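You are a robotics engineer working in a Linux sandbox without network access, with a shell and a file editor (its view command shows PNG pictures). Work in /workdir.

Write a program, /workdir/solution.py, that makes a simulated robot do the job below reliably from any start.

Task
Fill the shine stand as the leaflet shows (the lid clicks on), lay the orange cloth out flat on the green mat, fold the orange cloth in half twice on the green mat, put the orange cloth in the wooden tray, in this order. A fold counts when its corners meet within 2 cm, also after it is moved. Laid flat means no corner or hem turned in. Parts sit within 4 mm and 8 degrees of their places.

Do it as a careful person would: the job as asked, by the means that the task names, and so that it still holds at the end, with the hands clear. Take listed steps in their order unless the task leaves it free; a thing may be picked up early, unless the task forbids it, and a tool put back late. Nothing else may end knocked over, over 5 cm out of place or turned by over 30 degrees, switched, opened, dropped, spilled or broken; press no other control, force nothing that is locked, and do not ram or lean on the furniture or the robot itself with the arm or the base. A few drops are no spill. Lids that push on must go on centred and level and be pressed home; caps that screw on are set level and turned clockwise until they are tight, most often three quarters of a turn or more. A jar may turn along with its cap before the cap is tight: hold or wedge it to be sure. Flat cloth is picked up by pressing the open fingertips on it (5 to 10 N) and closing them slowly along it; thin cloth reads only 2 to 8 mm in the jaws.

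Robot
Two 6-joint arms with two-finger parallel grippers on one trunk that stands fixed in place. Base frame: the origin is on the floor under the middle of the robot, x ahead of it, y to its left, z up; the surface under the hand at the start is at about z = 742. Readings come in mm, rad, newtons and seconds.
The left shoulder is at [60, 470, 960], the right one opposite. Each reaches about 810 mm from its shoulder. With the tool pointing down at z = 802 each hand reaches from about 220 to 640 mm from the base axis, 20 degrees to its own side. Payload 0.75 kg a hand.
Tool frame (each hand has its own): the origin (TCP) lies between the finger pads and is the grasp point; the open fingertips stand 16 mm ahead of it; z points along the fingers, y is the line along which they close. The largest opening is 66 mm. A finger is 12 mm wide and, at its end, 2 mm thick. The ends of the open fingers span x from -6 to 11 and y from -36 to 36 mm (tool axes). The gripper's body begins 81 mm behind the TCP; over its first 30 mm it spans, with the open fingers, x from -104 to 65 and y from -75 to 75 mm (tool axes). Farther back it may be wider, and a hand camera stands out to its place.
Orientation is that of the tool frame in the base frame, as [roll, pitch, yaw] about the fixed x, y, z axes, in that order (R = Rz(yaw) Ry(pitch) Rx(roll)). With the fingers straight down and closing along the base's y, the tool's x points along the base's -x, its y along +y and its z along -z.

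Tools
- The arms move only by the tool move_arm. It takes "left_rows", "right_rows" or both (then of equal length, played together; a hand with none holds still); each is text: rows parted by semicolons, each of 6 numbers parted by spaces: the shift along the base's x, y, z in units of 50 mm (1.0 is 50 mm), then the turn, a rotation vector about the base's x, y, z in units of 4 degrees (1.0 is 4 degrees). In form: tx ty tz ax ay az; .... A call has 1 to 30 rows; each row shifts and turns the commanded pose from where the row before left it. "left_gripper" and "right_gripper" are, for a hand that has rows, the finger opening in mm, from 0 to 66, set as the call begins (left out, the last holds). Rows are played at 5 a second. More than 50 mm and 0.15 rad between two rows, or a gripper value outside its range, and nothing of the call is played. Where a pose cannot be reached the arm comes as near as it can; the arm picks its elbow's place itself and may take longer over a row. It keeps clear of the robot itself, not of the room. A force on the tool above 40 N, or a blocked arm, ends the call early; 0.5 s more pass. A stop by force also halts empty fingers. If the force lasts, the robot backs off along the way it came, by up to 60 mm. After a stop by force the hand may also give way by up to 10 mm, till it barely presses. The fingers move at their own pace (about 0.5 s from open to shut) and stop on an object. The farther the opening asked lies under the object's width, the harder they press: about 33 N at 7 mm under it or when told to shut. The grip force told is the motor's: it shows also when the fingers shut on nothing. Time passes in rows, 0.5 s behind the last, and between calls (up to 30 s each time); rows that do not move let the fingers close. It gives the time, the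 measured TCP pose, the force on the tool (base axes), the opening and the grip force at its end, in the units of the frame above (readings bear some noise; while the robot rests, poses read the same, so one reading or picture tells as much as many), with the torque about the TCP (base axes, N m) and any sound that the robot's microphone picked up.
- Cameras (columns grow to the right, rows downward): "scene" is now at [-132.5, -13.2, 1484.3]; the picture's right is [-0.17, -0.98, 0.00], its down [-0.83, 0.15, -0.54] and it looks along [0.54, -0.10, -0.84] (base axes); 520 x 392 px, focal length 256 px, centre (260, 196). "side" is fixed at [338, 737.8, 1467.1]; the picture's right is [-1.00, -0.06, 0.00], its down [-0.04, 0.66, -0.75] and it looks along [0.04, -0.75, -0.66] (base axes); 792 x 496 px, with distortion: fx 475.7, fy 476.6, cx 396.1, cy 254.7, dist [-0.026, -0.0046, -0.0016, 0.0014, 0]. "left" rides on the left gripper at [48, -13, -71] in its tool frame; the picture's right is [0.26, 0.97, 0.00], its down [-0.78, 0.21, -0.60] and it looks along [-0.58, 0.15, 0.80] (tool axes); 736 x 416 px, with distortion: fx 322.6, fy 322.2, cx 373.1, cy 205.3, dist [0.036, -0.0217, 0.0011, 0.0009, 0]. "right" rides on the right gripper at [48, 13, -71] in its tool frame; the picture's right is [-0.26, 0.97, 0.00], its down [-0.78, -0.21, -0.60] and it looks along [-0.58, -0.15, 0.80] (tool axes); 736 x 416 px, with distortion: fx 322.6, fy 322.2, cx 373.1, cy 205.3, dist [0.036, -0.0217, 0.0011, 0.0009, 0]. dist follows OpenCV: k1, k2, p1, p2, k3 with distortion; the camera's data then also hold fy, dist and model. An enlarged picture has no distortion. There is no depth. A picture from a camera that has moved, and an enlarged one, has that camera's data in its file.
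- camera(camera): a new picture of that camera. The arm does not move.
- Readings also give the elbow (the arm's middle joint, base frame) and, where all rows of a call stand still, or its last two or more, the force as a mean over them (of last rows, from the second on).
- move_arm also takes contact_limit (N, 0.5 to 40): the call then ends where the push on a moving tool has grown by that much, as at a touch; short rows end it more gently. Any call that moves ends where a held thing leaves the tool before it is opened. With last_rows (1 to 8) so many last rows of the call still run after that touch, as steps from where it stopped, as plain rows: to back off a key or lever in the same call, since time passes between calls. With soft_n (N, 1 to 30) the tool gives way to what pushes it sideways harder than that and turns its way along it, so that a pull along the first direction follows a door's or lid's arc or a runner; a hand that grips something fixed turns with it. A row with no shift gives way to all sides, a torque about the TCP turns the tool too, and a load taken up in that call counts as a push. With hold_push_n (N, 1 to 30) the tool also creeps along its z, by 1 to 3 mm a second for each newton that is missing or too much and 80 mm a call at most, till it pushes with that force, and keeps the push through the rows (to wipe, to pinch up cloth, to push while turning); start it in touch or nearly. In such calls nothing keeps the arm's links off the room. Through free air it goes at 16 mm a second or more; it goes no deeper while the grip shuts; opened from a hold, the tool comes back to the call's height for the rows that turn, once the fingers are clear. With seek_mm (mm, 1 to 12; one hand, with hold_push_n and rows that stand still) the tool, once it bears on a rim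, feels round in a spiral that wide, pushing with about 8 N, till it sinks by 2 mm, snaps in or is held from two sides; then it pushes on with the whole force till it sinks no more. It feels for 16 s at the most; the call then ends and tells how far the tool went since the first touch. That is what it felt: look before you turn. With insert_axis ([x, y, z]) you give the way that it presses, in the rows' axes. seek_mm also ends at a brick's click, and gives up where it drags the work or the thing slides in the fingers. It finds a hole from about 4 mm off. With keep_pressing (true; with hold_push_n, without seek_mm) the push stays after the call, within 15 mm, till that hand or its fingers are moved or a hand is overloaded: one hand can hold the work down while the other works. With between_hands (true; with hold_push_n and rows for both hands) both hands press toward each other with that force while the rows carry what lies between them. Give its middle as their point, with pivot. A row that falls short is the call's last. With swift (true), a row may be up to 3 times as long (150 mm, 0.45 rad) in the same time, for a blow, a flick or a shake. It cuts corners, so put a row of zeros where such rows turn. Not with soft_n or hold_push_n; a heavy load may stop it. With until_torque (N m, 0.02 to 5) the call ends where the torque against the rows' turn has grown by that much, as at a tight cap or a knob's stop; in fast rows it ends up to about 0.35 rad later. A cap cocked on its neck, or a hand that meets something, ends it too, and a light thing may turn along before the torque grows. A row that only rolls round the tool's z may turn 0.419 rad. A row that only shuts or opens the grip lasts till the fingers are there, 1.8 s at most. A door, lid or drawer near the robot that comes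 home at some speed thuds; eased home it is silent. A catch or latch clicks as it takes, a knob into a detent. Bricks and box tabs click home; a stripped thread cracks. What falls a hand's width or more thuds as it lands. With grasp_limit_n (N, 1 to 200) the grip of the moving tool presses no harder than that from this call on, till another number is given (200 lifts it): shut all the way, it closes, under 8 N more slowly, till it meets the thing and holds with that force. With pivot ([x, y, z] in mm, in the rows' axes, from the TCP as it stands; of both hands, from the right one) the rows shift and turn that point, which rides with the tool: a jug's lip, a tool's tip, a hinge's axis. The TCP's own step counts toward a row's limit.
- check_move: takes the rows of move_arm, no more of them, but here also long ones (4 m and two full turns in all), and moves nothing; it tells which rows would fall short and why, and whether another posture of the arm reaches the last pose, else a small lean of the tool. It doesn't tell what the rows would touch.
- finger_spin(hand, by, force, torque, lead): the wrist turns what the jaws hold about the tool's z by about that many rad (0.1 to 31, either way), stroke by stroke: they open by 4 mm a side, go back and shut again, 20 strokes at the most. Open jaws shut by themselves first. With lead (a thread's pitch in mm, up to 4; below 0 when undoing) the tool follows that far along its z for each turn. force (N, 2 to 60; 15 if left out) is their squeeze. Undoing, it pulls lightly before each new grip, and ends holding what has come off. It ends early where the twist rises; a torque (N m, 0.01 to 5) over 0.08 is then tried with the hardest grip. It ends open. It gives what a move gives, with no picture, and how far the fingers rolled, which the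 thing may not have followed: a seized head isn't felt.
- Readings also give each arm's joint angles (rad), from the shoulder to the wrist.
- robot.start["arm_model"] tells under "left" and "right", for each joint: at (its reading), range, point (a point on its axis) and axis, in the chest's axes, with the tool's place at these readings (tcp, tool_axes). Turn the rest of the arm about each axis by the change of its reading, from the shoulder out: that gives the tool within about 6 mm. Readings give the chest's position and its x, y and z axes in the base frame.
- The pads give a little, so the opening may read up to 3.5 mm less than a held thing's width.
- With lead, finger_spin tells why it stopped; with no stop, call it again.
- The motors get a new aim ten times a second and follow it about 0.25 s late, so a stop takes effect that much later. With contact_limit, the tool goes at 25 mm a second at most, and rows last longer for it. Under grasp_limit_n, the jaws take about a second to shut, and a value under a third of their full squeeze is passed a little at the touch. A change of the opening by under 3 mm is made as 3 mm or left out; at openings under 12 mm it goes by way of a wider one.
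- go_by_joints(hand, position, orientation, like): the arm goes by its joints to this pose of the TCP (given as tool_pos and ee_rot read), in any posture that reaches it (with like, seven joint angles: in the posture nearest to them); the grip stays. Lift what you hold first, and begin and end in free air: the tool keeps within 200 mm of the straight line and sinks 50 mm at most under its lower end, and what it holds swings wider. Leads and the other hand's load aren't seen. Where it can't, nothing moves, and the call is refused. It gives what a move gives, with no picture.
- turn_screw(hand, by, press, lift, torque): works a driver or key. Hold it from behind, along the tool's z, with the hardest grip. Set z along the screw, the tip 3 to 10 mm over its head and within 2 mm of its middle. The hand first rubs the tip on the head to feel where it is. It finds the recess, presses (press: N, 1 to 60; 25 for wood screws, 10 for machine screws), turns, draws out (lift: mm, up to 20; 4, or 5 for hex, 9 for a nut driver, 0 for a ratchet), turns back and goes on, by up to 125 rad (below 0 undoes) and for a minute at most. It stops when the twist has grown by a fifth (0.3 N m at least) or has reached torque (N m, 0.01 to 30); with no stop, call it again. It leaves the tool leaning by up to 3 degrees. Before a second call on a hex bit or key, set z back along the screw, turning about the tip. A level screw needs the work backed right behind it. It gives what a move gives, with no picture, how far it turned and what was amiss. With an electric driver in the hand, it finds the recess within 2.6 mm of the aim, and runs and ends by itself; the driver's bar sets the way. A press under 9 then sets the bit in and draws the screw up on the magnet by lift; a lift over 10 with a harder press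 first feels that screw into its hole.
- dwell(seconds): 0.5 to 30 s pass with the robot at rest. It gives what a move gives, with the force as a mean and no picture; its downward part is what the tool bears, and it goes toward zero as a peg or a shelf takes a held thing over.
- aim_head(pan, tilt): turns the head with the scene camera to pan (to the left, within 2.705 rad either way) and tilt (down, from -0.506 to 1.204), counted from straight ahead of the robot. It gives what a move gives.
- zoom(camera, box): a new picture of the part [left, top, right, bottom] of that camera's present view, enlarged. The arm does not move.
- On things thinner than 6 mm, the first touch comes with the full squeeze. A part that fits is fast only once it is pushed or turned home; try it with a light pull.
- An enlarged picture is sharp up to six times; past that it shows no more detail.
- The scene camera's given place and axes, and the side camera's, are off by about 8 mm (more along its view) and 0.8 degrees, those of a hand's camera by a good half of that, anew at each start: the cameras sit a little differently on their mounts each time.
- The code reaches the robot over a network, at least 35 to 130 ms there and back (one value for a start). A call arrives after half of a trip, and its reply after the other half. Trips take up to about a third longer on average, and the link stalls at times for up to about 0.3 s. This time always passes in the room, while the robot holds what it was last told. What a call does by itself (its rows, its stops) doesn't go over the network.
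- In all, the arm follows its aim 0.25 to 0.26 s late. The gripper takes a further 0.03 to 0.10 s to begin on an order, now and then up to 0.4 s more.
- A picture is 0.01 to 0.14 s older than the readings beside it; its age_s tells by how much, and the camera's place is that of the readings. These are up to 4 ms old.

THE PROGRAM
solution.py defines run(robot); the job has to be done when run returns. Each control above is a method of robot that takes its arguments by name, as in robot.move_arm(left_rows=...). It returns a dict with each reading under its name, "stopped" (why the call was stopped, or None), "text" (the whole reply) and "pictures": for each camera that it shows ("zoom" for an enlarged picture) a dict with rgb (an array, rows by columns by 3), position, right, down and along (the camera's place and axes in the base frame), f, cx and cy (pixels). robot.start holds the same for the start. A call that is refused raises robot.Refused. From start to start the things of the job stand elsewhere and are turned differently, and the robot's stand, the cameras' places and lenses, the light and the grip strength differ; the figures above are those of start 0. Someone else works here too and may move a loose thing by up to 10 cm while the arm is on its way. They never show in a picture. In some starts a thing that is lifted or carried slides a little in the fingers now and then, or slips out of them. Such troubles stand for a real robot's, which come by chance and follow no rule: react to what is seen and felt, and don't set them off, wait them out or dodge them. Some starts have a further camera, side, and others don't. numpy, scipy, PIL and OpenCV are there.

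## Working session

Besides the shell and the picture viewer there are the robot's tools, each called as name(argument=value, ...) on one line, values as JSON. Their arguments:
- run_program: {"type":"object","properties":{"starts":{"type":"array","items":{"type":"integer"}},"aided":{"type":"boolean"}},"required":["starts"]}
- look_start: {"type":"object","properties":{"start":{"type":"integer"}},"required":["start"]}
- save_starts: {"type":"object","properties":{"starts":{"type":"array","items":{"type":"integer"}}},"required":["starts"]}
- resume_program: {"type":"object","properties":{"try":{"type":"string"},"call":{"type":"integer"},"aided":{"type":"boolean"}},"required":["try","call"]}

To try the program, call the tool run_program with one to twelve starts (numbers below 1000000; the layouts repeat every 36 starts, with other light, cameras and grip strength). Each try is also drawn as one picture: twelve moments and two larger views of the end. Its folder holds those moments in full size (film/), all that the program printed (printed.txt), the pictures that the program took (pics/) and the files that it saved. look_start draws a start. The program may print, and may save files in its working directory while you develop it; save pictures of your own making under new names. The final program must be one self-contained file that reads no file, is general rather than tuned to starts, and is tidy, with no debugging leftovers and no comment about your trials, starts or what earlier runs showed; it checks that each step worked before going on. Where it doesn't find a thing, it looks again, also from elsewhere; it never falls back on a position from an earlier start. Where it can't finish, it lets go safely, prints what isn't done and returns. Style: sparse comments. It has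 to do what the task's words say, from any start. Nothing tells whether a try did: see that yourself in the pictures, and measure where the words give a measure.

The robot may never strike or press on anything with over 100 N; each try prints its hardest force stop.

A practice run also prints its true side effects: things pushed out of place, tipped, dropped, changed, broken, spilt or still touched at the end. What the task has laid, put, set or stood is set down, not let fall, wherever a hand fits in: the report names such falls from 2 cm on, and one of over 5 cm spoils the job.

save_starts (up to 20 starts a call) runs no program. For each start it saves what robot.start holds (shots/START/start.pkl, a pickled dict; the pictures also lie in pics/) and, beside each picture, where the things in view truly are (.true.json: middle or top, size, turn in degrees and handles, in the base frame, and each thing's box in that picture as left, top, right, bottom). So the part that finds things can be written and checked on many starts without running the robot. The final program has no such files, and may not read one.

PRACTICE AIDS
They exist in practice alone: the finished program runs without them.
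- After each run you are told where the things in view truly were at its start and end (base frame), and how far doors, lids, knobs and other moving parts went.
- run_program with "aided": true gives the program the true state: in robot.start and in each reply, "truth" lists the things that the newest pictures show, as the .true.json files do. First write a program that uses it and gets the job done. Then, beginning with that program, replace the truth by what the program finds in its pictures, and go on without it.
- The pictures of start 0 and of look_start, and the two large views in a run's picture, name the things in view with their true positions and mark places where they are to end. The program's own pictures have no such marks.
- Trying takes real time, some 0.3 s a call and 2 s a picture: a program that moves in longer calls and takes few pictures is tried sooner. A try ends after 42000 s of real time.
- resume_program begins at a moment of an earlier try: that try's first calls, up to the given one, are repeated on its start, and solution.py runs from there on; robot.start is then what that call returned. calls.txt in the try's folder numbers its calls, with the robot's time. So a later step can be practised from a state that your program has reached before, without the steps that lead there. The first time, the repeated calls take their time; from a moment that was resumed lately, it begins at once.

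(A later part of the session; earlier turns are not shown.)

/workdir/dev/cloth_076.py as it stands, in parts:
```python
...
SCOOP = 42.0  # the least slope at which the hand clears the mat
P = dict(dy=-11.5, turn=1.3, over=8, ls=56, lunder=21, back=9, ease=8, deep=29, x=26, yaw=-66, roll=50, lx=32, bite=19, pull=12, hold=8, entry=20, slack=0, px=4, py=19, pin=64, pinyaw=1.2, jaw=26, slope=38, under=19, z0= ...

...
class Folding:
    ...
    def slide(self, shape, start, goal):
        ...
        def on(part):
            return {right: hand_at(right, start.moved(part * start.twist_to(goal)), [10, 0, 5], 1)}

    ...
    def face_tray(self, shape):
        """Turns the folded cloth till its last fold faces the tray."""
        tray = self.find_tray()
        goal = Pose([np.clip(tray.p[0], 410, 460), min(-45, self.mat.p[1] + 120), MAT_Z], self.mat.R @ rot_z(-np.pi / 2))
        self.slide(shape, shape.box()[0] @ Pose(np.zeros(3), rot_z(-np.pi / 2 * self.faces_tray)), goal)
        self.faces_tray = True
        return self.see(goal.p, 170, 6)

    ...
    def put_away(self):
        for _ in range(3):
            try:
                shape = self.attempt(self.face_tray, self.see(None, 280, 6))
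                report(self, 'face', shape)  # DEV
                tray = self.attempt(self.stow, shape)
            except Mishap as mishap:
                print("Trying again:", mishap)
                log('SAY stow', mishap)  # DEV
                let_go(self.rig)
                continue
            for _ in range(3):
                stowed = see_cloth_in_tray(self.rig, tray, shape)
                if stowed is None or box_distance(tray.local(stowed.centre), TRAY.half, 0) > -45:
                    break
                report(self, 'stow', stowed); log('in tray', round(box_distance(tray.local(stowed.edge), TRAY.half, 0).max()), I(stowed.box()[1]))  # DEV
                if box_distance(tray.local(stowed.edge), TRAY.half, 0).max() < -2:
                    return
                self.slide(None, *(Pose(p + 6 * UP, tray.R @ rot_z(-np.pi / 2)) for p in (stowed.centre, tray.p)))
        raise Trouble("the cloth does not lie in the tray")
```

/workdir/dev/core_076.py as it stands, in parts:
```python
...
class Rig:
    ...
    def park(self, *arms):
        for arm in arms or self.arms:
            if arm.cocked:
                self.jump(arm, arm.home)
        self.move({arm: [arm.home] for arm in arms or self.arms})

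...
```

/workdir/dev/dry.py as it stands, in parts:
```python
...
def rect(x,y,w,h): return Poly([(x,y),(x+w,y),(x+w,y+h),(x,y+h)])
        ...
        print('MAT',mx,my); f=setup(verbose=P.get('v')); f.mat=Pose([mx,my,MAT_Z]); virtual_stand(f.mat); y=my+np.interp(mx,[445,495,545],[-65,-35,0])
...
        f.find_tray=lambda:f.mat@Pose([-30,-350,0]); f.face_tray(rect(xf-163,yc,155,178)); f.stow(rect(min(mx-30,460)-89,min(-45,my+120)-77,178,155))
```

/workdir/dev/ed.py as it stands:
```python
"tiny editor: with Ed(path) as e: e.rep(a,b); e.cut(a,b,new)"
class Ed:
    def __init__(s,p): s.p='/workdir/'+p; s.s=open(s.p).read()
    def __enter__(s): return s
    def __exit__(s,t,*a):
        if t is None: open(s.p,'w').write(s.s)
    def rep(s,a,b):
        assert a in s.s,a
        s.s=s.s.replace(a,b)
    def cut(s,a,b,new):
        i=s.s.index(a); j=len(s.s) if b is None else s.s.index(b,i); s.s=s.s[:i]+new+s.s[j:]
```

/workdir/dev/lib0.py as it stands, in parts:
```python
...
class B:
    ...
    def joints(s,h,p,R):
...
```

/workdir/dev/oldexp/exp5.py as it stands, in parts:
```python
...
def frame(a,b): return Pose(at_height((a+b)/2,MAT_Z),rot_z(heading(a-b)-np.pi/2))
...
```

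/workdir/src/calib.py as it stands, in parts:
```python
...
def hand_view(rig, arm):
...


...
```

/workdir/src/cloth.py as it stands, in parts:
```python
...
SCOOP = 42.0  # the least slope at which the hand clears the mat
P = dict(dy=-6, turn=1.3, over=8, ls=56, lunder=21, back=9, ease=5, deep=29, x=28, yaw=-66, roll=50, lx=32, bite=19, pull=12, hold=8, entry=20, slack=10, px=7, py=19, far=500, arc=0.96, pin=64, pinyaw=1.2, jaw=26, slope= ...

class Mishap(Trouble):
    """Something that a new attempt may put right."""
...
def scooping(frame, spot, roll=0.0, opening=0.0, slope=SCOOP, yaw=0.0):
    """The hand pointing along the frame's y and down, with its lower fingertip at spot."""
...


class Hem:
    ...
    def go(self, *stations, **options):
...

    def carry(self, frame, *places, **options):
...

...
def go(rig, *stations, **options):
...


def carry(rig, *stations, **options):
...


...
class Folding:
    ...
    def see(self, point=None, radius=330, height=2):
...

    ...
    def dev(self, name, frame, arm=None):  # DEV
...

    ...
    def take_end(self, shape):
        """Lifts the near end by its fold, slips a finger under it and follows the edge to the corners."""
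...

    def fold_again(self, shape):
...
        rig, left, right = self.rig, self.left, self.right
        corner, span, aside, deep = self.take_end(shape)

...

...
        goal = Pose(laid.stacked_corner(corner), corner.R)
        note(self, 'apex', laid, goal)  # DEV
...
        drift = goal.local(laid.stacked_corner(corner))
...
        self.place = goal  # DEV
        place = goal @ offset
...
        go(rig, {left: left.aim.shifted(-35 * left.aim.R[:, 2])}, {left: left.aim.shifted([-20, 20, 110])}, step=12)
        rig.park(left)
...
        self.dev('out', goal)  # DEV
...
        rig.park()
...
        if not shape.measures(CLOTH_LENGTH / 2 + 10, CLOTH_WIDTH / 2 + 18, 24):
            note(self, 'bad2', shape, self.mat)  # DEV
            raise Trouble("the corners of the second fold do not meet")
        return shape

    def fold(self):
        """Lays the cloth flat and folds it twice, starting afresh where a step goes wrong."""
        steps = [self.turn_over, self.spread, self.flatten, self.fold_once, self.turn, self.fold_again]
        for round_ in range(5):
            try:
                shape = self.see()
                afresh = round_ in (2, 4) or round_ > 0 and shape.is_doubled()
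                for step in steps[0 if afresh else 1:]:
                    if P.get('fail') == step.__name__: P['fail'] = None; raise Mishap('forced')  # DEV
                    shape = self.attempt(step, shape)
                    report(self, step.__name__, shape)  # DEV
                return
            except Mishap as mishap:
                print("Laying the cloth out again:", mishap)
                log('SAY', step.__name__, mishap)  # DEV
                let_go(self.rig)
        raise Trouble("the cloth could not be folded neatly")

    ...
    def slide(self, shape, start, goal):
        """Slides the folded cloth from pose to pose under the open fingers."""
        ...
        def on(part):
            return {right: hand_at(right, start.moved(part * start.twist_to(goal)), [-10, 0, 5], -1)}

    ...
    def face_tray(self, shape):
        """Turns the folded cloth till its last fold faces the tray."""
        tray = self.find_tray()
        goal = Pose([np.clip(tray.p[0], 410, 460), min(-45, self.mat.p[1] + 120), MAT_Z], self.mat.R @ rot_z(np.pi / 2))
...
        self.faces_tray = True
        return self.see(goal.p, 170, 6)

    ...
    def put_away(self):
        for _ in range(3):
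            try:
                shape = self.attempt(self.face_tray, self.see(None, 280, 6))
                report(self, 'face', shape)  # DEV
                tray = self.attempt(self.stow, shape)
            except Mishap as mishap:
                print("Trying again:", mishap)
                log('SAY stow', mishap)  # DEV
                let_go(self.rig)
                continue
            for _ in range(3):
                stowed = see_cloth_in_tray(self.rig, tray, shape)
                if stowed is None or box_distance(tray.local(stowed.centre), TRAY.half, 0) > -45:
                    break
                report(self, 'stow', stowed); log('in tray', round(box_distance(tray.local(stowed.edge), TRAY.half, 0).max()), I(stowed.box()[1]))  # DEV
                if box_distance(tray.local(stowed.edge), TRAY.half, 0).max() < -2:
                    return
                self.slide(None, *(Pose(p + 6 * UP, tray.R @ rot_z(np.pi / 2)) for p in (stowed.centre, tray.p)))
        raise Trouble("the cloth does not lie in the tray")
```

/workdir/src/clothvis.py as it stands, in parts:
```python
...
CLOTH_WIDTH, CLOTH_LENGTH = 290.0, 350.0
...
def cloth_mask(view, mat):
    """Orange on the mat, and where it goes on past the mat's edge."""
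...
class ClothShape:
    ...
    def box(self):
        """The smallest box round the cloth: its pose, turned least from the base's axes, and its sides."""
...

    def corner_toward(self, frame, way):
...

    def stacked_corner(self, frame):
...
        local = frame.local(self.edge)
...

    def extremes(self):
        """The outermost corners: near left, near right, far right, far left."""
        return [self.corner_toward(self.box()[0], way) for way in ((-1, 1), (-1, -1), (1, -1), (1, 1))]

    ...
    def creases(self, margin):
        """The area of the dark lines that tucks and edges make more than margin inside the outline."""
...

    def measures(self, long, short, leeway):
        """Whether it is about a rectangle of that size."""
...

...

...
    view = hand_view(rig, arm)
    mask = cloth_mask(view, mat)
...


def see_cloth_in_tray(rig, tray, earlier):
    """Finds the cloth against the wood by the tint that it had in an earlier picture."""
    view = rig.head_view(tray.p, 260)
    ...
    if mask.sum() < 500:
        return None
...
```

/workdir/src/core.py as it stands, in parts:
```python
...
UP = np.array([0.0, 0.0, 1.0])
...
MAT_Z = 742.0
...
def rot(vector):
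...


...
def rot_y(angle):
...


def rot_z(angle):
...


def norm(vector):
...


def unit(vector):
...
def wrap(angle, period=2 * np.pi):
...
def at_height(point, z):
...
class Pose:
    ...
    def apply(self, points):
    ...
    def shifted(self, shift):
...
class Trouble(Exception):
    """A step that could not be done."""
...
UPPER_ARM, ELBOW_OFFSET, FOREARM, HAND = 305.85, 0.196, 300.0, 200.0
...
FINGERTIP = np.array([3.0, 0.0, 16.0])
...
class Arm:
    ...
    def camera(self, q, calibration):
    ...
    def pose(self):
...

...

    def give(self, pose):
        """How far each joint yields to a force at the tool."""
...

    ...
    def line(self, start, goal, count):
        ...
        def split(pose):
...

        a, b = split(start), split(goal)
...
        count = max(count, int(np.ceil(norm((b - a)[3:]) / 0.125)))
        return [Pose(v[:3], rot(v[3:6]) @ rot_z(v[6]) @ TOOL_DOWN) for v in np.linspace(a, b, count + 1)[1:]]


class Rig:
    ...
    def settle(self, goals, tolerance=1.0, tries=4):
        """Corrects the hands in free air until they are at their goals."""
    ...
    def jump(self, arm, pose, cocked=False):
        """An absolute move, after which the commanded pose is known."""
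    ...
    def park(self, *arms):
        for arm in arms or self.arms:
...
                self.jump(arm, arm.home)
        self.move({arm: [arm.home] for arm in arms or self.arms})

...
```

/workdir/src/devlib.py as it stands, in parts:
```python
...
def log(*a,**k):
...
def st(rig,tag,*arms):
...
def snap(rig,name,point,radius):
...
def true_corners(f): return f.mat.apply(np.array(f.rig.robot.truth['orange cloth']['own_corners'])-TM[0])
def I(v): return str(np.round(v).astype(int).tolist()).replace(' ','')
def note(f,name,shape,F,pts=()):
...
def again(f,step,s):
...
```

```bash
cd /workdir && cp src/cloth.py dev/cloth_076.py && cp src/core.py dev/core_076.py && cp src/clothvis.py dev/clothvis_076.py && sed -n '/^def hand_view/,/^def /p' src/calib.py && PYTHONPATH=dev python3 - <<'E'
from ed import Ed
with Ed('src/core.py') as e:
    e.rep("""        a, b = split(start), split(goal)
""","""        a, b = split(start), split(goal)
        if abs(wrap(b[6] - a[6])) < 1:
            b[6] = a[6] + wrap(b[6] - a[6])
""")
    e.rep("            if arm.cocked:\n                self.jump(arm, arm.home)","            if arm.cocked or abs(arm.joints[3] + arm.joints[5]) > 2.8:\n                self.jump(arm, arm.home)")
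    e.rep("    def give(self, pose):",'''    def straightened(self, pose, bend):
        """The pose, swung about the fingertips till the wrist is bent by just that much."""
        tip = pose.apply(FINGERTIP)
        line, long = tip - self.shoulder - self.calibration[12:], FOREARM + HAND + FINGERTIP[2]
        steeper = np.arccos((norm(line) ** 2 + long ** 2 - UPPER_ARM ** 2) / (2 * norm(line) * long))
        way = rot((steeper + bend * FOREARM / long) * unit(np.cross(UP, line))) @ unit(line)
        axes = rot(unit(np.cross(pose.R[:, 2], way)) * np.arccos(pose.R[:, 2] @ way)) @ pose.R
        return Pose(tip - axes @ FINGERTIP, axes)

    def give(self, pose):''')
with Ed('src/clothvis.py') as e:
    e.cut("    def stacked_corner(self, frame):","    def extremes(self):",'''    def stacked_corner(self, frame):
        """The far right corner of two layers; midway between theirs where both show."""
        local = frame.local(self.edge)
        local = local[norm(local - local[(local @ (1, -1, 0)).argmax()]) < 24]
        return at_height(frame.apply(local[(local @ [[2, 1], [-1, -2], [0, 0]]).argmax(0)].mean(0)), MAT_Z)

''')
with Ed('src/cloth.py') as e:
    e.cut("    def fold_again(self, shape):","    def fold(self):",'''    def fold_again(self, shape):
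        """Turns the near half over onto the far one, like a page."""
        rig, left, right = self.rig, self.left, self.right
        corner, span, aside, deep = self.take_end(shape)

        def both(frame, x, z, roll, skew=0.0):
            edge = rot_y(np.radians(roll))[:, 0]
            spot = (P['lx'] - aside) * edge + [x + skew, span - deep - P['slack'] * edge[0] ** 2, z]
            return {left: scooping(frame @ Pose(spot, rot_z(np.pi)), np.zeros(3), 180 - roll, 0, 66 + 48 * edge[2]),
                    right: scooping(frame, [x, 0, z], roll, 0, SCOOP - 31 * edge[2] ** 2)}

        # The right wrist can roll right over only once it is bent forward again.
        lifted = both(corner @ Pose([0, 24, 0]), 20, 50, 0)
        lifted[right] = lifted[right].shifted(10 * corner.R[:, 1])
        carry(rig, {**lifted, right: right.straightened(lifted[right], -0.2)}, rows=12, free=False)
        snap(rig, 'sw0', corner.p + [0, 70, 0], 130); st(rig, 'sw0')  # DEV
        if not rig.jump(right, right.straightened(lifted[right], 0.2)):
            raise Mishap("the wrist did not turn")
        snap(rig, 'sw1', corner.p + [0, 70, 0], 130); st(rig, 'sw1'); log('TR sw1', I(corner.local(true_corners(self))))  # DEV
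        carry(rig, lifted, rows=12, free=False)
        start = Pose([P['far'] - 215, min(corner.p[1] + 24, self.mat.p[1] - 15), MAT_Z], corner.R)
        carry(rig, both(start, 55, 80, 30), both(start, 0, 105, 55), step=12, rest=1)
        laid = self.see(start.apply([170, 60, 0]), 170, 3)
        goal = Pose(laid.stacked_corner(corner), corner.R)
        note(self, 'apex', laid, goal)  # DEV
        skew = np.clip(goal.local(laid.corner_toward(corner, (1, 1)).p)[0], -20, 20)
        offset, r = Pose([-P['px'] - 0.4 * aside, 0.3 * deep + P['py'], 0]), 150 - aside
        arc = [(-r - P['arc'] * r * np.cos(np.radians(roll)), P['arc'] * r * np.sin(np.radians(roll)) + 4, roll) for roll in range(72, 163, 18)]
        carry(rig, *(both(goal @ offset, *point, skew) for point in arc[:2]), step=15); snap(rig, 'hang', goal.apply([-110, 70, 60]), 170); log('TR top', I(goal.local(true_corners(self))))  # DEV
        carry(rig, *(both(goal @ offset, *point, skew) for point in arc[2:]), step=15, rest=2)
        laid = see_cloth_from_hand(rig, right, self.mat)
        drift = goal.local(laid.stacked_corner(corner))
        note(self, 'low', laid, goal); log('TR drift', I(drift), round(skew)); self.dev('lowl', goal, left); snap(rig, 'lowh', goal.apply([-60, 70, 0]), 150)  # DEV
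        goal = goal @ Pose(np.clip(drift, -25, 25))
        self.place = goal  # DEV
        place = goal @ offset
        carry(rig, both(place, -3, 20, 172, skew), step=8)
        go(rig, {left: left.aim}, grip=22)
        go(rig, {left: left.aim.shifted(-35 * left.aim.R[:, 2])}, {left: left.aim.shifted([-20, 20, 110])}, step=12)
        rig.park(left)
        rig.settle({right: scooping(place, [0, 0, 14], 175)}, 1.0, 3)
        self.dev('set', goal)  # DEV
        go(rig, {right: scooping(place, [0, 0, 14], 175, 14)}, grip=14)
        go(rig, {right: scooping(place, [0, -deep - 16, 16], 175, 14)}, step=6)
        self.dev('out', goal)  # DEV
        go(rig, {right: right.aim.shifted(110 * UP)})
        rig.park()
        shape = self.see(goal.apply([-75, 85, 0]), 170, 6)
        log('is_folded2', I(shape.box()[1]), round(shape.area / shape.box()[1].prod(), 2), int(shape.creases(25)), int(shape.creases(35)), I(goal.local(shape.extremes()[2].p)))  # DEV
        if not shape.measures(CLOTH_LENGTH / 2 + 10, CLOTH_WIDTH / 2 + 18, 24):
            note(self, 'bad2', shape, self.mat)  # DEV
            raise Trouble("the corners of the second fold do not meet")
        return shape

''')
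    e.rep("slack=0, px=4, py=19,","slack=10, px=7, py=19, far=500, arc=0.96,")
    e.rep("dy=-11.5","dy=-6"); e.rep("ease=8","ease=5"); e.rep(" x=26,"," x=28,")
    e.rep("[10, 0, 5], 1)}","[-10, 0, 5], -1)}")
    e.rep("MAT_Z], self.mat.R @ rot_z(-np.pi / 2))\n        self.slide(shape, shape.box()[0] @ Pose(np.zeros(3), rot_z(-np.pi / 2 * self.faces_tray)), goal)",
          "MAT_Z], self.mat.R @ rot_z(np.pi / 2))\n        self.slide(shape, shape.box()[0] @ Pose(np.zeros(3), rot_z(np.pi / 2 * self.faces_tray)), goal)")
    e.rep("tray.R @ rot_z(-np.pi / 2))","tray.R @ rot_z(np.pi / 2))")
with Ed('src/clothvis.py') as e:
    e.rep("def see_cloth_in_tray(",'''def see_cloth_from_hand(rig, arm, mat):
    view = hand_view(rig, arm)
    mask = cloth_mask(view, mat)
    if mask is None:
        raise Trouble("the cloth was not found under the hand")
    return ClothShape(view, mask, MAT_Z + 3)


def see_cloth_in_tray(''')
with Ed('dev/dry.py') as e:
    e.cut("        f.see=lambda p=None","        f.find_tray=",'''        yc=min(y+30,my-15)-24; xf=P['far']
        f.see=lambda p=None,r=0,h=0:{110:rect(374,y+16,300,160),130:rect(367,y+8,300,160),230:rect(376,y,305,170),170:rect(xf-155,yc,155,178)}.get(r)
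        def sh(rig,a,mat):
            c=a.camera(a.joints,a.calibration).local([xf-8,yc,MAT_Z]); print('   pixel',I(c[:2]/c[2]*322+[373,205])); return rect(xf-163,yc,155,178)
        cloth.see_cloth_from_hand=sh
        f.fold_again(rect(376,y,305,170))
''')
    e.rep("f.face_tray(rect(418,min(y+12,my-25)-25,155,178))","f.face_tray(rect(xf-163,yc,155,178))")
E
cd tmp; python3 ../dev/dry.py "mx=[445,495,545],my=[-100,-200]" | cut -c1-170; grep -n "def fold_again" ../src/cloth.py
```

```text
def hand_view(rig, arm):
    view = View(rig.robot.camera(camera=arm.side)["pictures"][arm.side]).placed(arm.mount(arm.calibration))
    view.hidden = finger_mask(view, arm.opening)
    return view.placed(arm.camera(arm.joints, arm.calibration))


def fit_fingers(arm, views):
MAT 445 -100
line  373  right singular 0.20
line  375  right singular 0.20
line  378  right singular 0.19
line  388  stand 18  solid 2 at [494,124,836] tool [4,-76,-112] tip [469,-13,781]
   pixel [551,85]
line  395  left j6 margin -0.14  left step 6.14
line  397  stand 19  solid 2 at [488,116,916] tool [32,-76,-78] tip [449,7,872]
line  479  gap 8
MAT 445 -200
line  139  left j2 margin -0.01
line  373  right singular 0.20  right step 0.41
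line  375  right singular 0.20
line  378  right singular 0.20
line  388  left j6 margin -0.04  left step 6.09  left span 599  stand 16  solid 2 at [493,26,836] tool [4,-76,-112] tip [469,-110,781]
   pixel [548,85]
line  395  left j2 margin -0.17  left span 619
line  396  left j2 margin -0.17  left span 619
line  397  left j2 margin -0.17  left span 614  stand 17  solid 2 at [487,18,916] tool [32,-76,-78] tip [448,-91,872]
MAT 495 -100
line  373  right singular 0.20
line  375  right singular 0.20
line  378  right singular 0.19
line  388  stand 18  solid 1 at [481,146,833] tool [-10,-76,-112] tip [469,7,781]
   pixel [552,85]
line  395  left j6 margin -0.07  left step 6.15
MAT 495 -200
line  373  right singular 0.20
line  375  right singular 0.20
line  378  right singular 0.20
line  388  left j6 margin -0.14  left step 6.09  stand 17  solid 1 at [480,49,833] tool [-10,-76,-112] tip [469,-91,781]
   pixel [549,85]
line  395  left j2 margin -0.10  left span 604
line  396  left j2 margin -0.10  left span 604
line  397  left j2 margin -0.10  left span 600
MAT 545 -100
line  346  right singular 0.24
line  346  right singular 0.23
line  346  right singular 0.22
359:    def fold_again(self, shape):Traceback (most recent call last):
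  File "/workdir/tmp/../dev/dry.py", line 54, in <module>
    f.fold_again(rect(376,y,305,170))
    ~~~~~~~~~~~~^^^^^^^^^^^^^^^^^^^^^
  File "/workdir/src/cloth.py", line 362, in fold_again
    corner, span, aside, deep = self.take_end(shape)
                                ~~~~~~~~~~~~~^^^^^^^
  File "/workdir/src/cloth.py", line 329, in take_end
    raise Mishap("the corners could not be taken together")
cloth.Mishap: the corners could not be taken together
```

```bash
cd /workdir; ls; ls src dev; wc -l src/*.py; cat src/core.py
```

```text
cache
dev
pics
runs
shots
solution.py
src
start0
tmp
dev:
__pycache__
a1.py
a2.py
a3.py
a4.py
a5.py
a6.py
a7.py
a8.py
a9.py
ab.py
build.py
carve.py
chk.py
cloth_064.py
cloth_066.py
cloth_069.py
cloth_070.py
cloth_071.py
cloth_072.py
cloth_073.py
cloth_074.py
cloth_076.py
cloth_d2.py
cloth_flip.py
cloth_m2.py
clothvis_076.py
core_076.py
data.py
dry.py
ed.py
edge3d.py
fill019.py
fill024.py
flatfeat.py
full.py
full_cloth.py
grid.py
kin.py
lib0.py
logs.sh
loss.py
mont.py
offcal.py
oldexp
pair_old.py
rake.py
reach1.py
rep.py
res_stow.py
show.sh
solution_075.py
sum.sh
survey017.py
t_br.py
t_cal.py
t_col.py
t_dim.py
t_dim2.py
t_f.py
t_f1.py
t_k.py
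t_low.py
t_pair.py
t_s.py
trace.py
tray016.py
vis.py

src:
__pycache__
calib.py
clear.py
cloth.py
clothvis.py
core.py
devlib.py
fill.py
main.py
pair.py
things.py
   216 src/calib.py
    53 src/clear.py
   510 src/cloth.py
   167 src/clothvis.py
   511 src/core.py
   143 src/devlib.py
   318 src/fill.py
    35 src/main.py
    44 src/pair.py
   186 src/things.py
  2183 total
import copy

import cv2
import numpy as np
from scipy import ndimage
from scipy.optimize import least_squares
from scipy.spatial.transform import Rotation

# ---------------------------------------------------------------- geometry (mm, rad)

UP = np.array([0.0, 0.0, 1.0])
TOOL_DOWN = np.diag([-1.0, 1.0, -1.0])
POSE_SCALE = np.array([1, 1, 1, 0.003, 0.003, 0.003])
MAT_Z = 742.0
TABLE_Z = MAT_Z - 2


def rot(vector):
    return cv2.Rodrigues(np.asarray(vector, float))[0]


def rotvec(matrix):
    return Rotation.from_matrix(matrix).as_rotvec()


def rot_y(angle):
    c, s = np.cos(angle), np.sin(angle)
    return np.array([[c, 0, s], [0, 1, 0], [-s, 0, c]])


def rot_z(angle):
    c, s = np.cos(angle), np.sin(angle)
    return np.array([[c, -s, 0], [s, c, 0], [0, 0, 1]])


def norm(vector):
    return np.linalg.norm(vector, axis=-1)


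def unit(vector):
    vector = np.asarray(vector, float)
    return vector / (norm(vector)[..., None] + 1e-12)


def wrap(angle, period=2 * np.pi):
    return (angle + period / 2) % period - period / 2


def heading(vector):
    return np.arctan2(vector[1], vector[0])


def towards(angle):
    return np.array([np.cos(angle), np.sin(angle), 0.0])


def at_height(point, z):
    return np.array([point[0], point[1], z], float)


def meet_level(origin, rays, z):
    return origin + rays * ((z - origin[2]) / np.minimum(rays[..., 2], -0.02))[..., None]


def segment(a, b, count):
    """Points along a line, and its direction at each."""
    a, b = np.array(a, float), np.array(b, float)
    steps = (np.arange(count)[:, None] + 0.5) / count
    return a + steps * (b - a), np.tile(unit(b - a), (count, 1))


def join(curves):
    return [np.concatenate(column) for column in zip(*curves)]


def rectangle(centre, half_x, half_y, count, trim=0.0):
    signs = np.array([[1, 1, 0], [-1, 1, 0], [-1, -1, 0], [1, -1, 0]])
    corners = centre + signs * [half_x, half_y, 0]
    return join(segment(a + trim * unit(b - a), b - trim * unit(b - a), count)
                for a, b in zip(corners, np.roll(corners, -1, 0)))


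def circle(centre, radius, count):
    a = np.arange(count) * 2 * np.pi / count
    return (centre + radius * np.c_[np.cos(a), np.sin(a), 0 * a],
            np.c_[-np.sin(a), np.cos(a), 0 * a])


def box_distance(points, half, radius):
    """Signed distance in the plane from a rectangle that is grown by radius."""
    out = np.abs(points[..., :2]) - half
    return norm(np.maximum(out, 0)) + np.minimum(out.max(-1), 0) - radius


class Pose:
    def __init__(self, position, axes=None):
        self.p = np.array(position, float)
        self.R = np.eye(3) if axes is None else axes

    def __matmul__(self, other):
        return Pose(self.apply(other.p), self.R @ other.R)

    def apply(self, points):
        return np.asarray(points, float) @ self.R.T + self.p

    def local(self, points):
        return (np.asarray(points, float) - self.p) @ self.R

    def inverse(self):
        return Pose(-self.p @ self.R, self.R.T)

    def shifted(self, shift):
        return Pose(self.p + shift, self.R)

    def moved(self, twist):
        return Pose(self.p + twist[:3], rot(twist[3:6]) @ self.R)

    def twist_to(self, other):
        return np.r_[other.p - self.p, rotvec(other.R @ self.R.T)]

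    @property
    def yaw(self):
        return heading(self.R[:, 1]) - np.pi / 2


class Trouble(Exception):
    """A step that could not be done."""


# ---------------------------------------------------------------- pictures

class View:
    """A picture with the camera that took it."""

    def __init__(self, picture):
        self.rgb = picture["rgb"]
        u, _, v = np.linalg.svd(np.c_[picture["right"], picture["down"], picture["along"]])
        self.pose = Pose(picture["position"], u @ v)
        self.focal = np.array([picture["f"], picture.get("fy", picture["f"])])
        self.centre = np.array([picture["cx"], picture["cy"]]) - 0.5
        self.dist = np.array(picture.get("dist", np.zeros(5)), float)
        self.size = np.array(self.rgb.shape[1::-1])
        self.hidden = np.zeros(self.rgb.shape[:2], np.uint8)

    def placed(self, pose):
        view = copy.copy(self)
        view.pose = pose
        return view

    def moved(self, twist):
        return self.placed(self.pose.moved(twist))

    def project(self, points):
        local = self.pose.local(points)
        depth = np.maximum(local[..., 2], 1e-3)
        x, y = local[..., 0] / depth, local[..., 1] / depth
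        if self.dist.any():
            k1, k2, p1, p2, k3 = self.dist
            r = np.minimum(x * x + y * y, 2.2)
            gain = 1 + r * (k1 + r * (k2 + r * k3))
            a, b = np.clip(x, -2, 2), np.clip(y, -2, 2)
            x = x * gain + 2 * p1 * a * b + p2 * (r + 2 * a * a)
            y = y * gain + p1 * (r + 2 * b * b) + 2 * p2 * a * b
        return np.stack([x, y], -1) * self.focal + self.centre

    def rays(self, pixels):
        flat = (np.asarray(pixels, float) - self.centre) / self.focal
        if self.dist.any():
            flat = cv2.undistortPoints(flat.reshape(-1, 1, 2), np.eye(3), self.dist).reshape(flat.shape)
        return np.concatenate([flat, np.ones(flat.shape[:-1] + (1,))], -1) @ self.pose.R.T

    def on_level(self, pixels, z):
        return meet_level(self.pose.p, self.rays(pixels), z)

    def inside(self, pixels, margin=0):
        return ((pixels >= margin) & (pixels <= self.size - 1 - margin)).all(-1)

    def scale(self, points):
        """Pixels to the millimetre."""
        return self.focal[0] / np.maximum(self.pose.local(points)[..., 2], 1.0)

    def across(self, points, tangents):
        """Pixels of points on a curve, and the curve's normals in the picture."""
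        pixels = self.project(points)
        along = unit(self.project(points + 0.2 * tangents) - pixels)
        return pixels, np.c_[-along[:, 1], along[:, 0]]


def sample(image, pixels):
    shape = pixels.shape[:-1]
    grid = np.clip(pixels, -9999, 9999).reshape(-1, shape[-1], 2).astype(np.float32)
    values = cv2.remap(image, grid[..., 0], grid[..., 1], cv2.INTER_LINEAR, borderMode=cv2.BORDER_REPLICATE)
    return values.reshape(shape + image.shape[2:])


def blur(image, sigma):
    return cv2.GaussianBlur(image.astype(np.float32), (0, 0), sigma)


def disc(radius):
    return cv2.getStructuringElement(cv2.MORPH_ELLIPSE, (2 * int(radius) + 1,) * 2)


def profiles(image, pixels, normals, offsets, spread=(0,)):
    """The image across a curve at each of its pixels, averaged a little along it."""
    along = np.c_[normals[:, 1], -normals[:, 0]][:, None]
    lines = pixels[:, None] + offsets[:, None] * normals[:, None]
    return np.mean([sample(image, lines + step * along) for step in spread], 0)


def peaks(scores, offsets):
    """Offset and height of the highest peak in each row."""
    best = np.clip(scores.argmax(1), 1, len(offsets) - 2)
    a, b, c = (scores[np.arange(len(scores)), best + k] for k in (-1, 0, 1))
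    part = np.clip(0.5 * (a - c) / np.minimum(a - 2 * b + c, -1e-9), -1, 1)
    return offsets[best] + part * (offsets[1] - offsets[0]), np.where((b >= a) & (b >= c), b, 0)


def greenness(rgb):
    smooth = blur(rgb, 0.7) + 6
    red, green, blue = np.moveaxis(smooth, -1, 0)
    return (green - red - 2 * np.maximum(blue - 1.15 * green, 0)) / (green + red)


def largest_blob(mask):
    count, labels, stats, _ = cv2.connectedComponentsWithStats(mask.astype(np.uint8))
    if count < 2:
        return np.zeros(mask.shape, np.uint8)
    return (labels == 1 + stats[1:, cv2.CC_STAT_AREA].argmax()).astype(np.uint8)


def outline(mask):
    contours = cv2.findContours(mask.astype(np.uint8), cv2.RETR_EXTERNAL, cv2.CHAIN_APPROX_NONE)[0]
    return max(contours, key=cv2.contourArea)[:, 0].astype(float)


def solve(residuals, start, scale, **options):
    """Robust least squares with steps sized by scale."""
    scale = np.asarray(scale, float)

    def jacobian(x):
        here = residuals(x)
        return np.array([(residuals(x + step) - here) / step.sum() for step in np.diag(scale * 0.1)]).T

    options = {"loss": "soft_l1", "max_nfev": 25, "xtol": 1e-4, "ftol": 1e-5, **options}
    return least_squares(residuals, start, jacobian, x_scale=scale, **options)


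# ---------------------------------------------------------------- arms

UPPER_ARM, ELBOW_OFFSET, FOREARM, HAND = 305.85, 0.196, 300.0, 200.0
STIFFNESS = np.array([300e3, 300e3, 220e3, 100e3, 100e3, 30e3])  # N mm / rad
FINGERTIP = np.array([3.0, 0.0, 16.0])
# Calibration: joint zeros, camera shift and turn on its mount, shift of the shoulder.
CALIBRATION_SPREAD = np.array([0.025, 0.01, 0.01, 0.05, 0.04, 0.05, 4, 4, 4, 0.008, 0.008, 0.008, 14, 14, 2.5])


class Arm:
    def __init__(self, side, start):
        self.side = side
        model = start["arm_model"][side]
        self.shoulder = np.round(np.add(model["point"][1], start["chest position"]))
        self.sense = np.sign(model["axis"][0][2])
        self.limits = np.delete(model["range"], 2, 0)
        self.calibration = np.zeros(15)
        # How far each joint's command has to lead it while it turns backward, and forward.
        self.lead = np.array([[-3, -26, -23, -4, -5, -8], [3, -4, 0, 4, 5, 8]]) / 1000
        self.drift = np.zeros(6)
        self.push = np.zeros(3)
        self.read(start)
        self.mount_as_read = self.reading.inverse() @ View(start["pictures"][side]).pose
        self.command = self.reading
        self.aim = self.pose

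    def read(self, reply):
        axes = Rotation.from_euler("xyz", reply[self.side + "_ee_rot"]).as_matrix()
        self.reading = Pose(reply[self.side + "_tool_pos"], axes)
        self.cocked = reply[self.side + "_joint angles"][5] < 0  # the wrist is bent back
        self.joints = self.inverse(self.reading)
        self.opening = reply[self.side + "_opening"]
        self.force = np.array(reply.get(self.side + "_mean force", reply[self.side + "_force"]))

    def chain(self, q):
        """Tool pose, and a point and the direction of each joint's axis."""
        waist = rot_z(self.sense * q[0])
        elbow = self.shoulder + waist @ rot_y(q[1] + ELBOW_OFFSET) @ UP * UPPER_ARM
        forearm = waist @ rot_y(q[1] + q[2]) @ rot_z(self.sense * q[3])
        wrist = elbow + forearm[:, 2] * FOREARM
        axes = forearm @ rot_y(q[4]) @ rot_z(self.sense * q[5])
        points = [self.shoulder, self.shoulder, elbow, wrist, wrist, wrist]
        directions = [self.sense * UP, waist[:, 1], waist[:, 1], self.sense * forearm[:, 2],
                      forearm[:, 1], self.sense * axes[:, 2]]
        return Pose(wrist + axes[:, 2] * HAND, axes), np.array(points), np.array(directions)

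    def forward(self, q):
        return self.chain(q)[0]

    def inverse(self, pose):
        wrist = pose.p - pose.R[:, 2] * HAND - self.shoulder
        span = min(norm(wrist), UPPER_ARM + FOREARM - 0.01)
        lift = np.arccos((span ** 2 + UPPER_ARM ** 2 - FOREARM ** 2) / (2 * span * UPPER_ARM))
        bend = np.arccos((span ** 2 - UPPER_ARM ** 2 - FOREARM ** 2) / (2 * UPPER_ARM * FOREARM))
        q0 = heading(wrist)
        q1 = np.arctan2(norm(wrist[:2]), wrist[2]) - lift - ELBOW_OFFSET
        q2 = bend + ELBOW_OFFSET
        m = (rot_z(q0) @ rot_y(q1 + q2)).T @ pose.R
        q3, q4, q5 = heading(m[:, 2]), np.arccos(np.clip(m[2, 2], -1, 1)), np.arctan2(m[2, 1], -m[2, 0])
        if self.cocked:
            q3, q4, q5 = wrap(q3 + np.pi), -q4, wrap(q5 + np.pi)
        return np.array([self.sense * q0, q1, q2, self.sense * q3, q4, self.sense * q5])

    def true_pose(self, q, calibration):
        return self.forward(q + calibration[:6]).shifted(calibration[12:])

    def mount(self, calibration):
        return self.mount_as_read.moved(calibration[6:12])

    def camera(self, q, calibration):
        return self.true_pose(q, calibration) @ self.mount(calibration)

    @property
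    def pose(self):
        return self.true_pose(self.joints, self.calibration)

    def joints_for(self, pose):
        return self.inverse(pose.shifted(-self.calibration[12:])) - self.calibration[:6]

    def reaches(self, pose, margin=12.0):
        wrist = pose.p - pose.R[:, 2] * HAND - self.calibration[12:]
        return norm(wrist - self.shoulder) < UPPER_ARM + FOREARM - margin

    def overreach(self, wrists, ways):
        """By about how many mm the wrist's places, with the tool along ways, lie beyond easy reach."""
        wrists = wrists - self.shoulder - self.calibration[12:]
        span, out = norm(wrists), unit(wrists * [1, 1, 0])
        lift = np.arccos(np.minimum(span / (UPPER_ARM + FOREARM), 1))
        pitch = np.arccos(wrists[..., 2] / span)
        forearm = out * np.sin(pitch + lift)[..., None] + UP * np.cos(pitch + lift)[..., None]
        bend = np.arccos(np.clip((forearm * ways).sum(-1), -1, 1))
        return np.max([0 * span, span - UPPER_ARM - FOREARM + 17, 200 * (0.2 - bend),
                       150 * (pitch - lift - ELBOW_OFFSET - self.calibration[1] - self.limits[1, 1] + 0.04)], 0)

    def can_take(self, pose):
        q = self.joints_for(pose)
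        return (self.reaches(pose) and q[4] > 0.25
                and (q > self.limits[:, 0] + 0.08).all() and (q < self.limits[:, 1] - 0.08).all())

    def outward(self, point):
        return heading(np.asarray(point) - self.shoulder)

    def tool(self, point, yaw, lean=0.0):
        """The tool at point, turned by yaw, its fingers leaning away from the shoulder."""
        out = self.outward(point)
        return Pose(point, rot_z(out) @ rot_y(-lean) @ rot_z(yaw - out) @ TOOL_DOWN)

    @property
    def home(self):
        return self.tool(self.shoulder + [230, 0, 70], 0.0)

    def eased(self, pose, margin=14.0):
        """The pose, leaning further where the arm would not reach it."""
        lean = rot(0.03 * np.cross(towards(self.outward(pose.p)), UP))
        for _ in range(50):
            if not self.reaches(pose, margin):
                pose = Pose(pose.p, lean @ pose.R)
        return pose

    def easy_tool(self, point, yaw, lean=0.0):
        return self.eased(self.tool(point, yaw, lean), 25)

    def straightened(self, pose, bend):
        """The pose, swung about the fingertips till the wrist is bent by just that much."""
        tip = pose.apply(FINGERTIP)
        line, long = tip - self.shoulder - self.calibration[12:], FOREARM + HAND + FINGERTIP[2]
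        steeper = np.arccos((norm(line) ** 2 + long ** 2 - UPPER_ARM ** 2) / (2 * norm(line) * long))
        way = rot((steeper + bend * FOREARM / long) * unit(np.cross(UP, line))) @ unit(line)
        axes = rot(unit(np.cross(pose.R[:, 2], way)) * np.arccos(pose.R[:, 2] @ way)) @ pose.R
        return Pose(tip - axes @ FINGERTIP, axes)

    def give(self, pose):
        """How far each joint yields to a force at the tool."""
        _, points, directions = self.chain(self.joints_for(pose))
        return np.cross(directions, pose.p - points) / STIFFNESS[:, None]

    def straining(self, pose, force):
        """The pose to aim at so as to push with force while held at pose."""
        return self.true_pose(self.joints_for(pose) + self.give(pose) @ force, self.calibration)

    def row(self, pose, push):
        """The next row, allowing for the sag, friction and give of the joints."""
        q, levers = self.joints_for(pose), self.give(pose)
        change = q - self.joints_for(self.aim) + levers @ (push - self.push)
        self.drift = np.clip(self.drift + change / 0.0015, -1, 1)
        backward, forward = self.lead[0] - [0, 0.02 * (np.sin(q[1]) - 0.2), 0, 0, 0, 0], self.lead[1]
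        lead = backward + (forward - backward) * (self.drift + 1) / 2
        twist = self.command.twist_to(self.forward(q + lead + levers @ push))
        twist /= max(1, norm(twist[:3]) / 49.5, norm(twist[3:]) / 0.148)
        self.command, self.aim, self.push = self.command.moved(twist), pose, push
        return " ".join("%.5f" % v for v in np.r_[twist[:3] / 50, np.degrees(twist[3:]) / 4])

    def learn(self):
        """Adapts the leads to what a move in free air fell short by."""
        miss = np.clip(self.joints_for(self.aim) - self.joints, -0.008, 0.008)
        self.lead += 0.45 * miss * np.array([self.drift < -0.7, self.drift > 0.7])

    def restart(self, command):
        self.aim, self.command, self.push, self.drift = self.pose, command, np.zeros(3), np.zeros(6)

    def line(self, start, goal, count):
        """Poses along a straight line; the tool turns the way that the wrist allows."""
        def split(pose):
            swing = np.cross(-UP, pose.R[:, 2])
            swing = unit(swing) * np.arccos(np.clip(-pose.R[2, 2], -1, 1))
            out = self.outward(pose.p)
            return np.r_[pose.p, swing, out + wrap(Pose(pose.p, rot(-swing) @ pose.R).yaw - out)]

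        a, b = split(start), split(goal)
        if abs(wrap(b[6] - a[6])) < 1:
            b[6] = a[6] + wrap(b[6] - a[6])
        count = max(count, int(np.ceil(norm((b - a)[3:]) / 0.125)))
        return [Pose(v[:3], rot(v[3:6]) @ rot_z(v[6]) @ TOOL_DOWN) for v in np.linspace(a, b, count + 1)[1:]]


class Rig:
    """The robot, in a frame in which the mat lies level."""

    def __init__(self, robot):
        self.robot = robot
        self.left, self.right = self.arms = [Arm(side, robot.start) for side in ("left", "right")]
        self.head = None
        self.reply = robot.start
        self.snaps = 0

    def take(self, reply):
        self.reply = reply
        self.snaps += any(line.startswith("heard") and ("snap" in line or "click" in line)
                          for line in reply["text"].splitlines())
        for arm in self.arms:
            arm.read(reply)
        return reply

    def play(self, paths, grip=None, push=None, free=True, **options):
        """Plays equally long lists of poses; each hand's push (N) goes over to push on the way."""
        count = len(next(iter(paths.values())))
        pushes = {arm: np.linspace(arm.push, np.zeros(3) if push is None else push, count + 1)[1:] for arm in paths}
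        for first in range(0, count, 30):
            call = dict(options)
            for arm, poses in paths.items():
                rows = map(arm.row, poses[first:first + 30], pushes[arm][first:first + 30])
                call[arm.side + "_rows"] = ";".join(rows)
                if grip is not None:
                    call[arm.side + "_gripper"] = float(grip[arm] if isinstance(grip, dict) else grip)
            reply = self.take(self.robot.move_arm(**call))
            if reply["stopped"] or "out of reach" in reply["text"]:
                for arm in paths:
                    self.jump(arm, arm.pose.shifted(2 * UP), arm.cocked)
                return False
        if free and push is None:
            for arm in paths:
                arm.learn()
        return True

    def move(self, routes, step=40.0, rows=1, rest=0, **options):
        """Moves each hand through its list of poses in straight lines, step mm a row."""
        paths = {arm: [arm.aim] for arm in routes}
        for goals in zip(*routes.values()):
            legs = [(arm, paths[arm][-1], goal) for arm, goal in zip(routes, goals)]
            count = max(len(arm.line(a, b, max(rows, int(np.ceil(norm(b.p - a.p) / step))))) for arm, a, b in legs)
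            for arm, a, b in legs:
                paths[arm] += arm.line(a, b, count)
        return self.play({arm: path[1:] + path[-1:] * rest for arm, path in paths.items()}, **options)

    def settle(self, goals, tolerance=1.0, tries=4):
        """Corrects the hands in free air until they are at their goals."""
        for _ in range(tries):
            off = [arm for arm, goal in goals.items()
                   if norm(arm.pose.twist_to(goal) * [1, 1, 0.5, 50, 50, 20]) > tolerance]
            if not off:
                break
            for arm in off:
                arm.aim, arm.drift = arm.pose, np.zeros(6)
            self.move({arm: [goals[arm]] for arm in off}, step=10, rest=1)

    def jump(self, arm, pose, cocked=False):
        """An absolute move, after which the commanded pose is known."""
        arm.cocked = cocked
        q = arm.joints_for(pose) + arm.lead.mean(0)
        command = arm.forward(q)
        try:
            done = not self.take(self.robot.go_by_joints(
                hand=arm.side, position=command.p.tolist(), like=np.insert(q, 2, 0).tolist(),
                orientation=Rotation.from_matrix(command.R).as_euler("xyz").tolist()))["stopped"]
        except self.robot.Refused:
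            done = False
            arm.read(self.reply)
        arm.restart(command if done else arm.reading)
        return done

    def park(self, *arms):
        for arm in arms or self.arms:
            if arm.cocked or abs(arm.joints[3] + arm.joints[5]) > 2.8:
                self.jump(arm, arm.home)
        self.move({arm: [arm.home] for arm in arms or self.arms})

    def head_view(self, point, radius):
        """An enlarged picture from the head that reaches radius mm to each side of point."""
        size = self.head.size
        half = np.minimum(radius * self.head.scale(point) * size / size[0], size / 2)
        centre = np.clip(self.head.project(point), half, size - half)
        box = [float(v) for v in np.r_[centre - half, centre + half]]
        return View(self.robot.zoom(camera="scene", box=box)["pictures"]["zoom"]).placed(self.head.pose)
```

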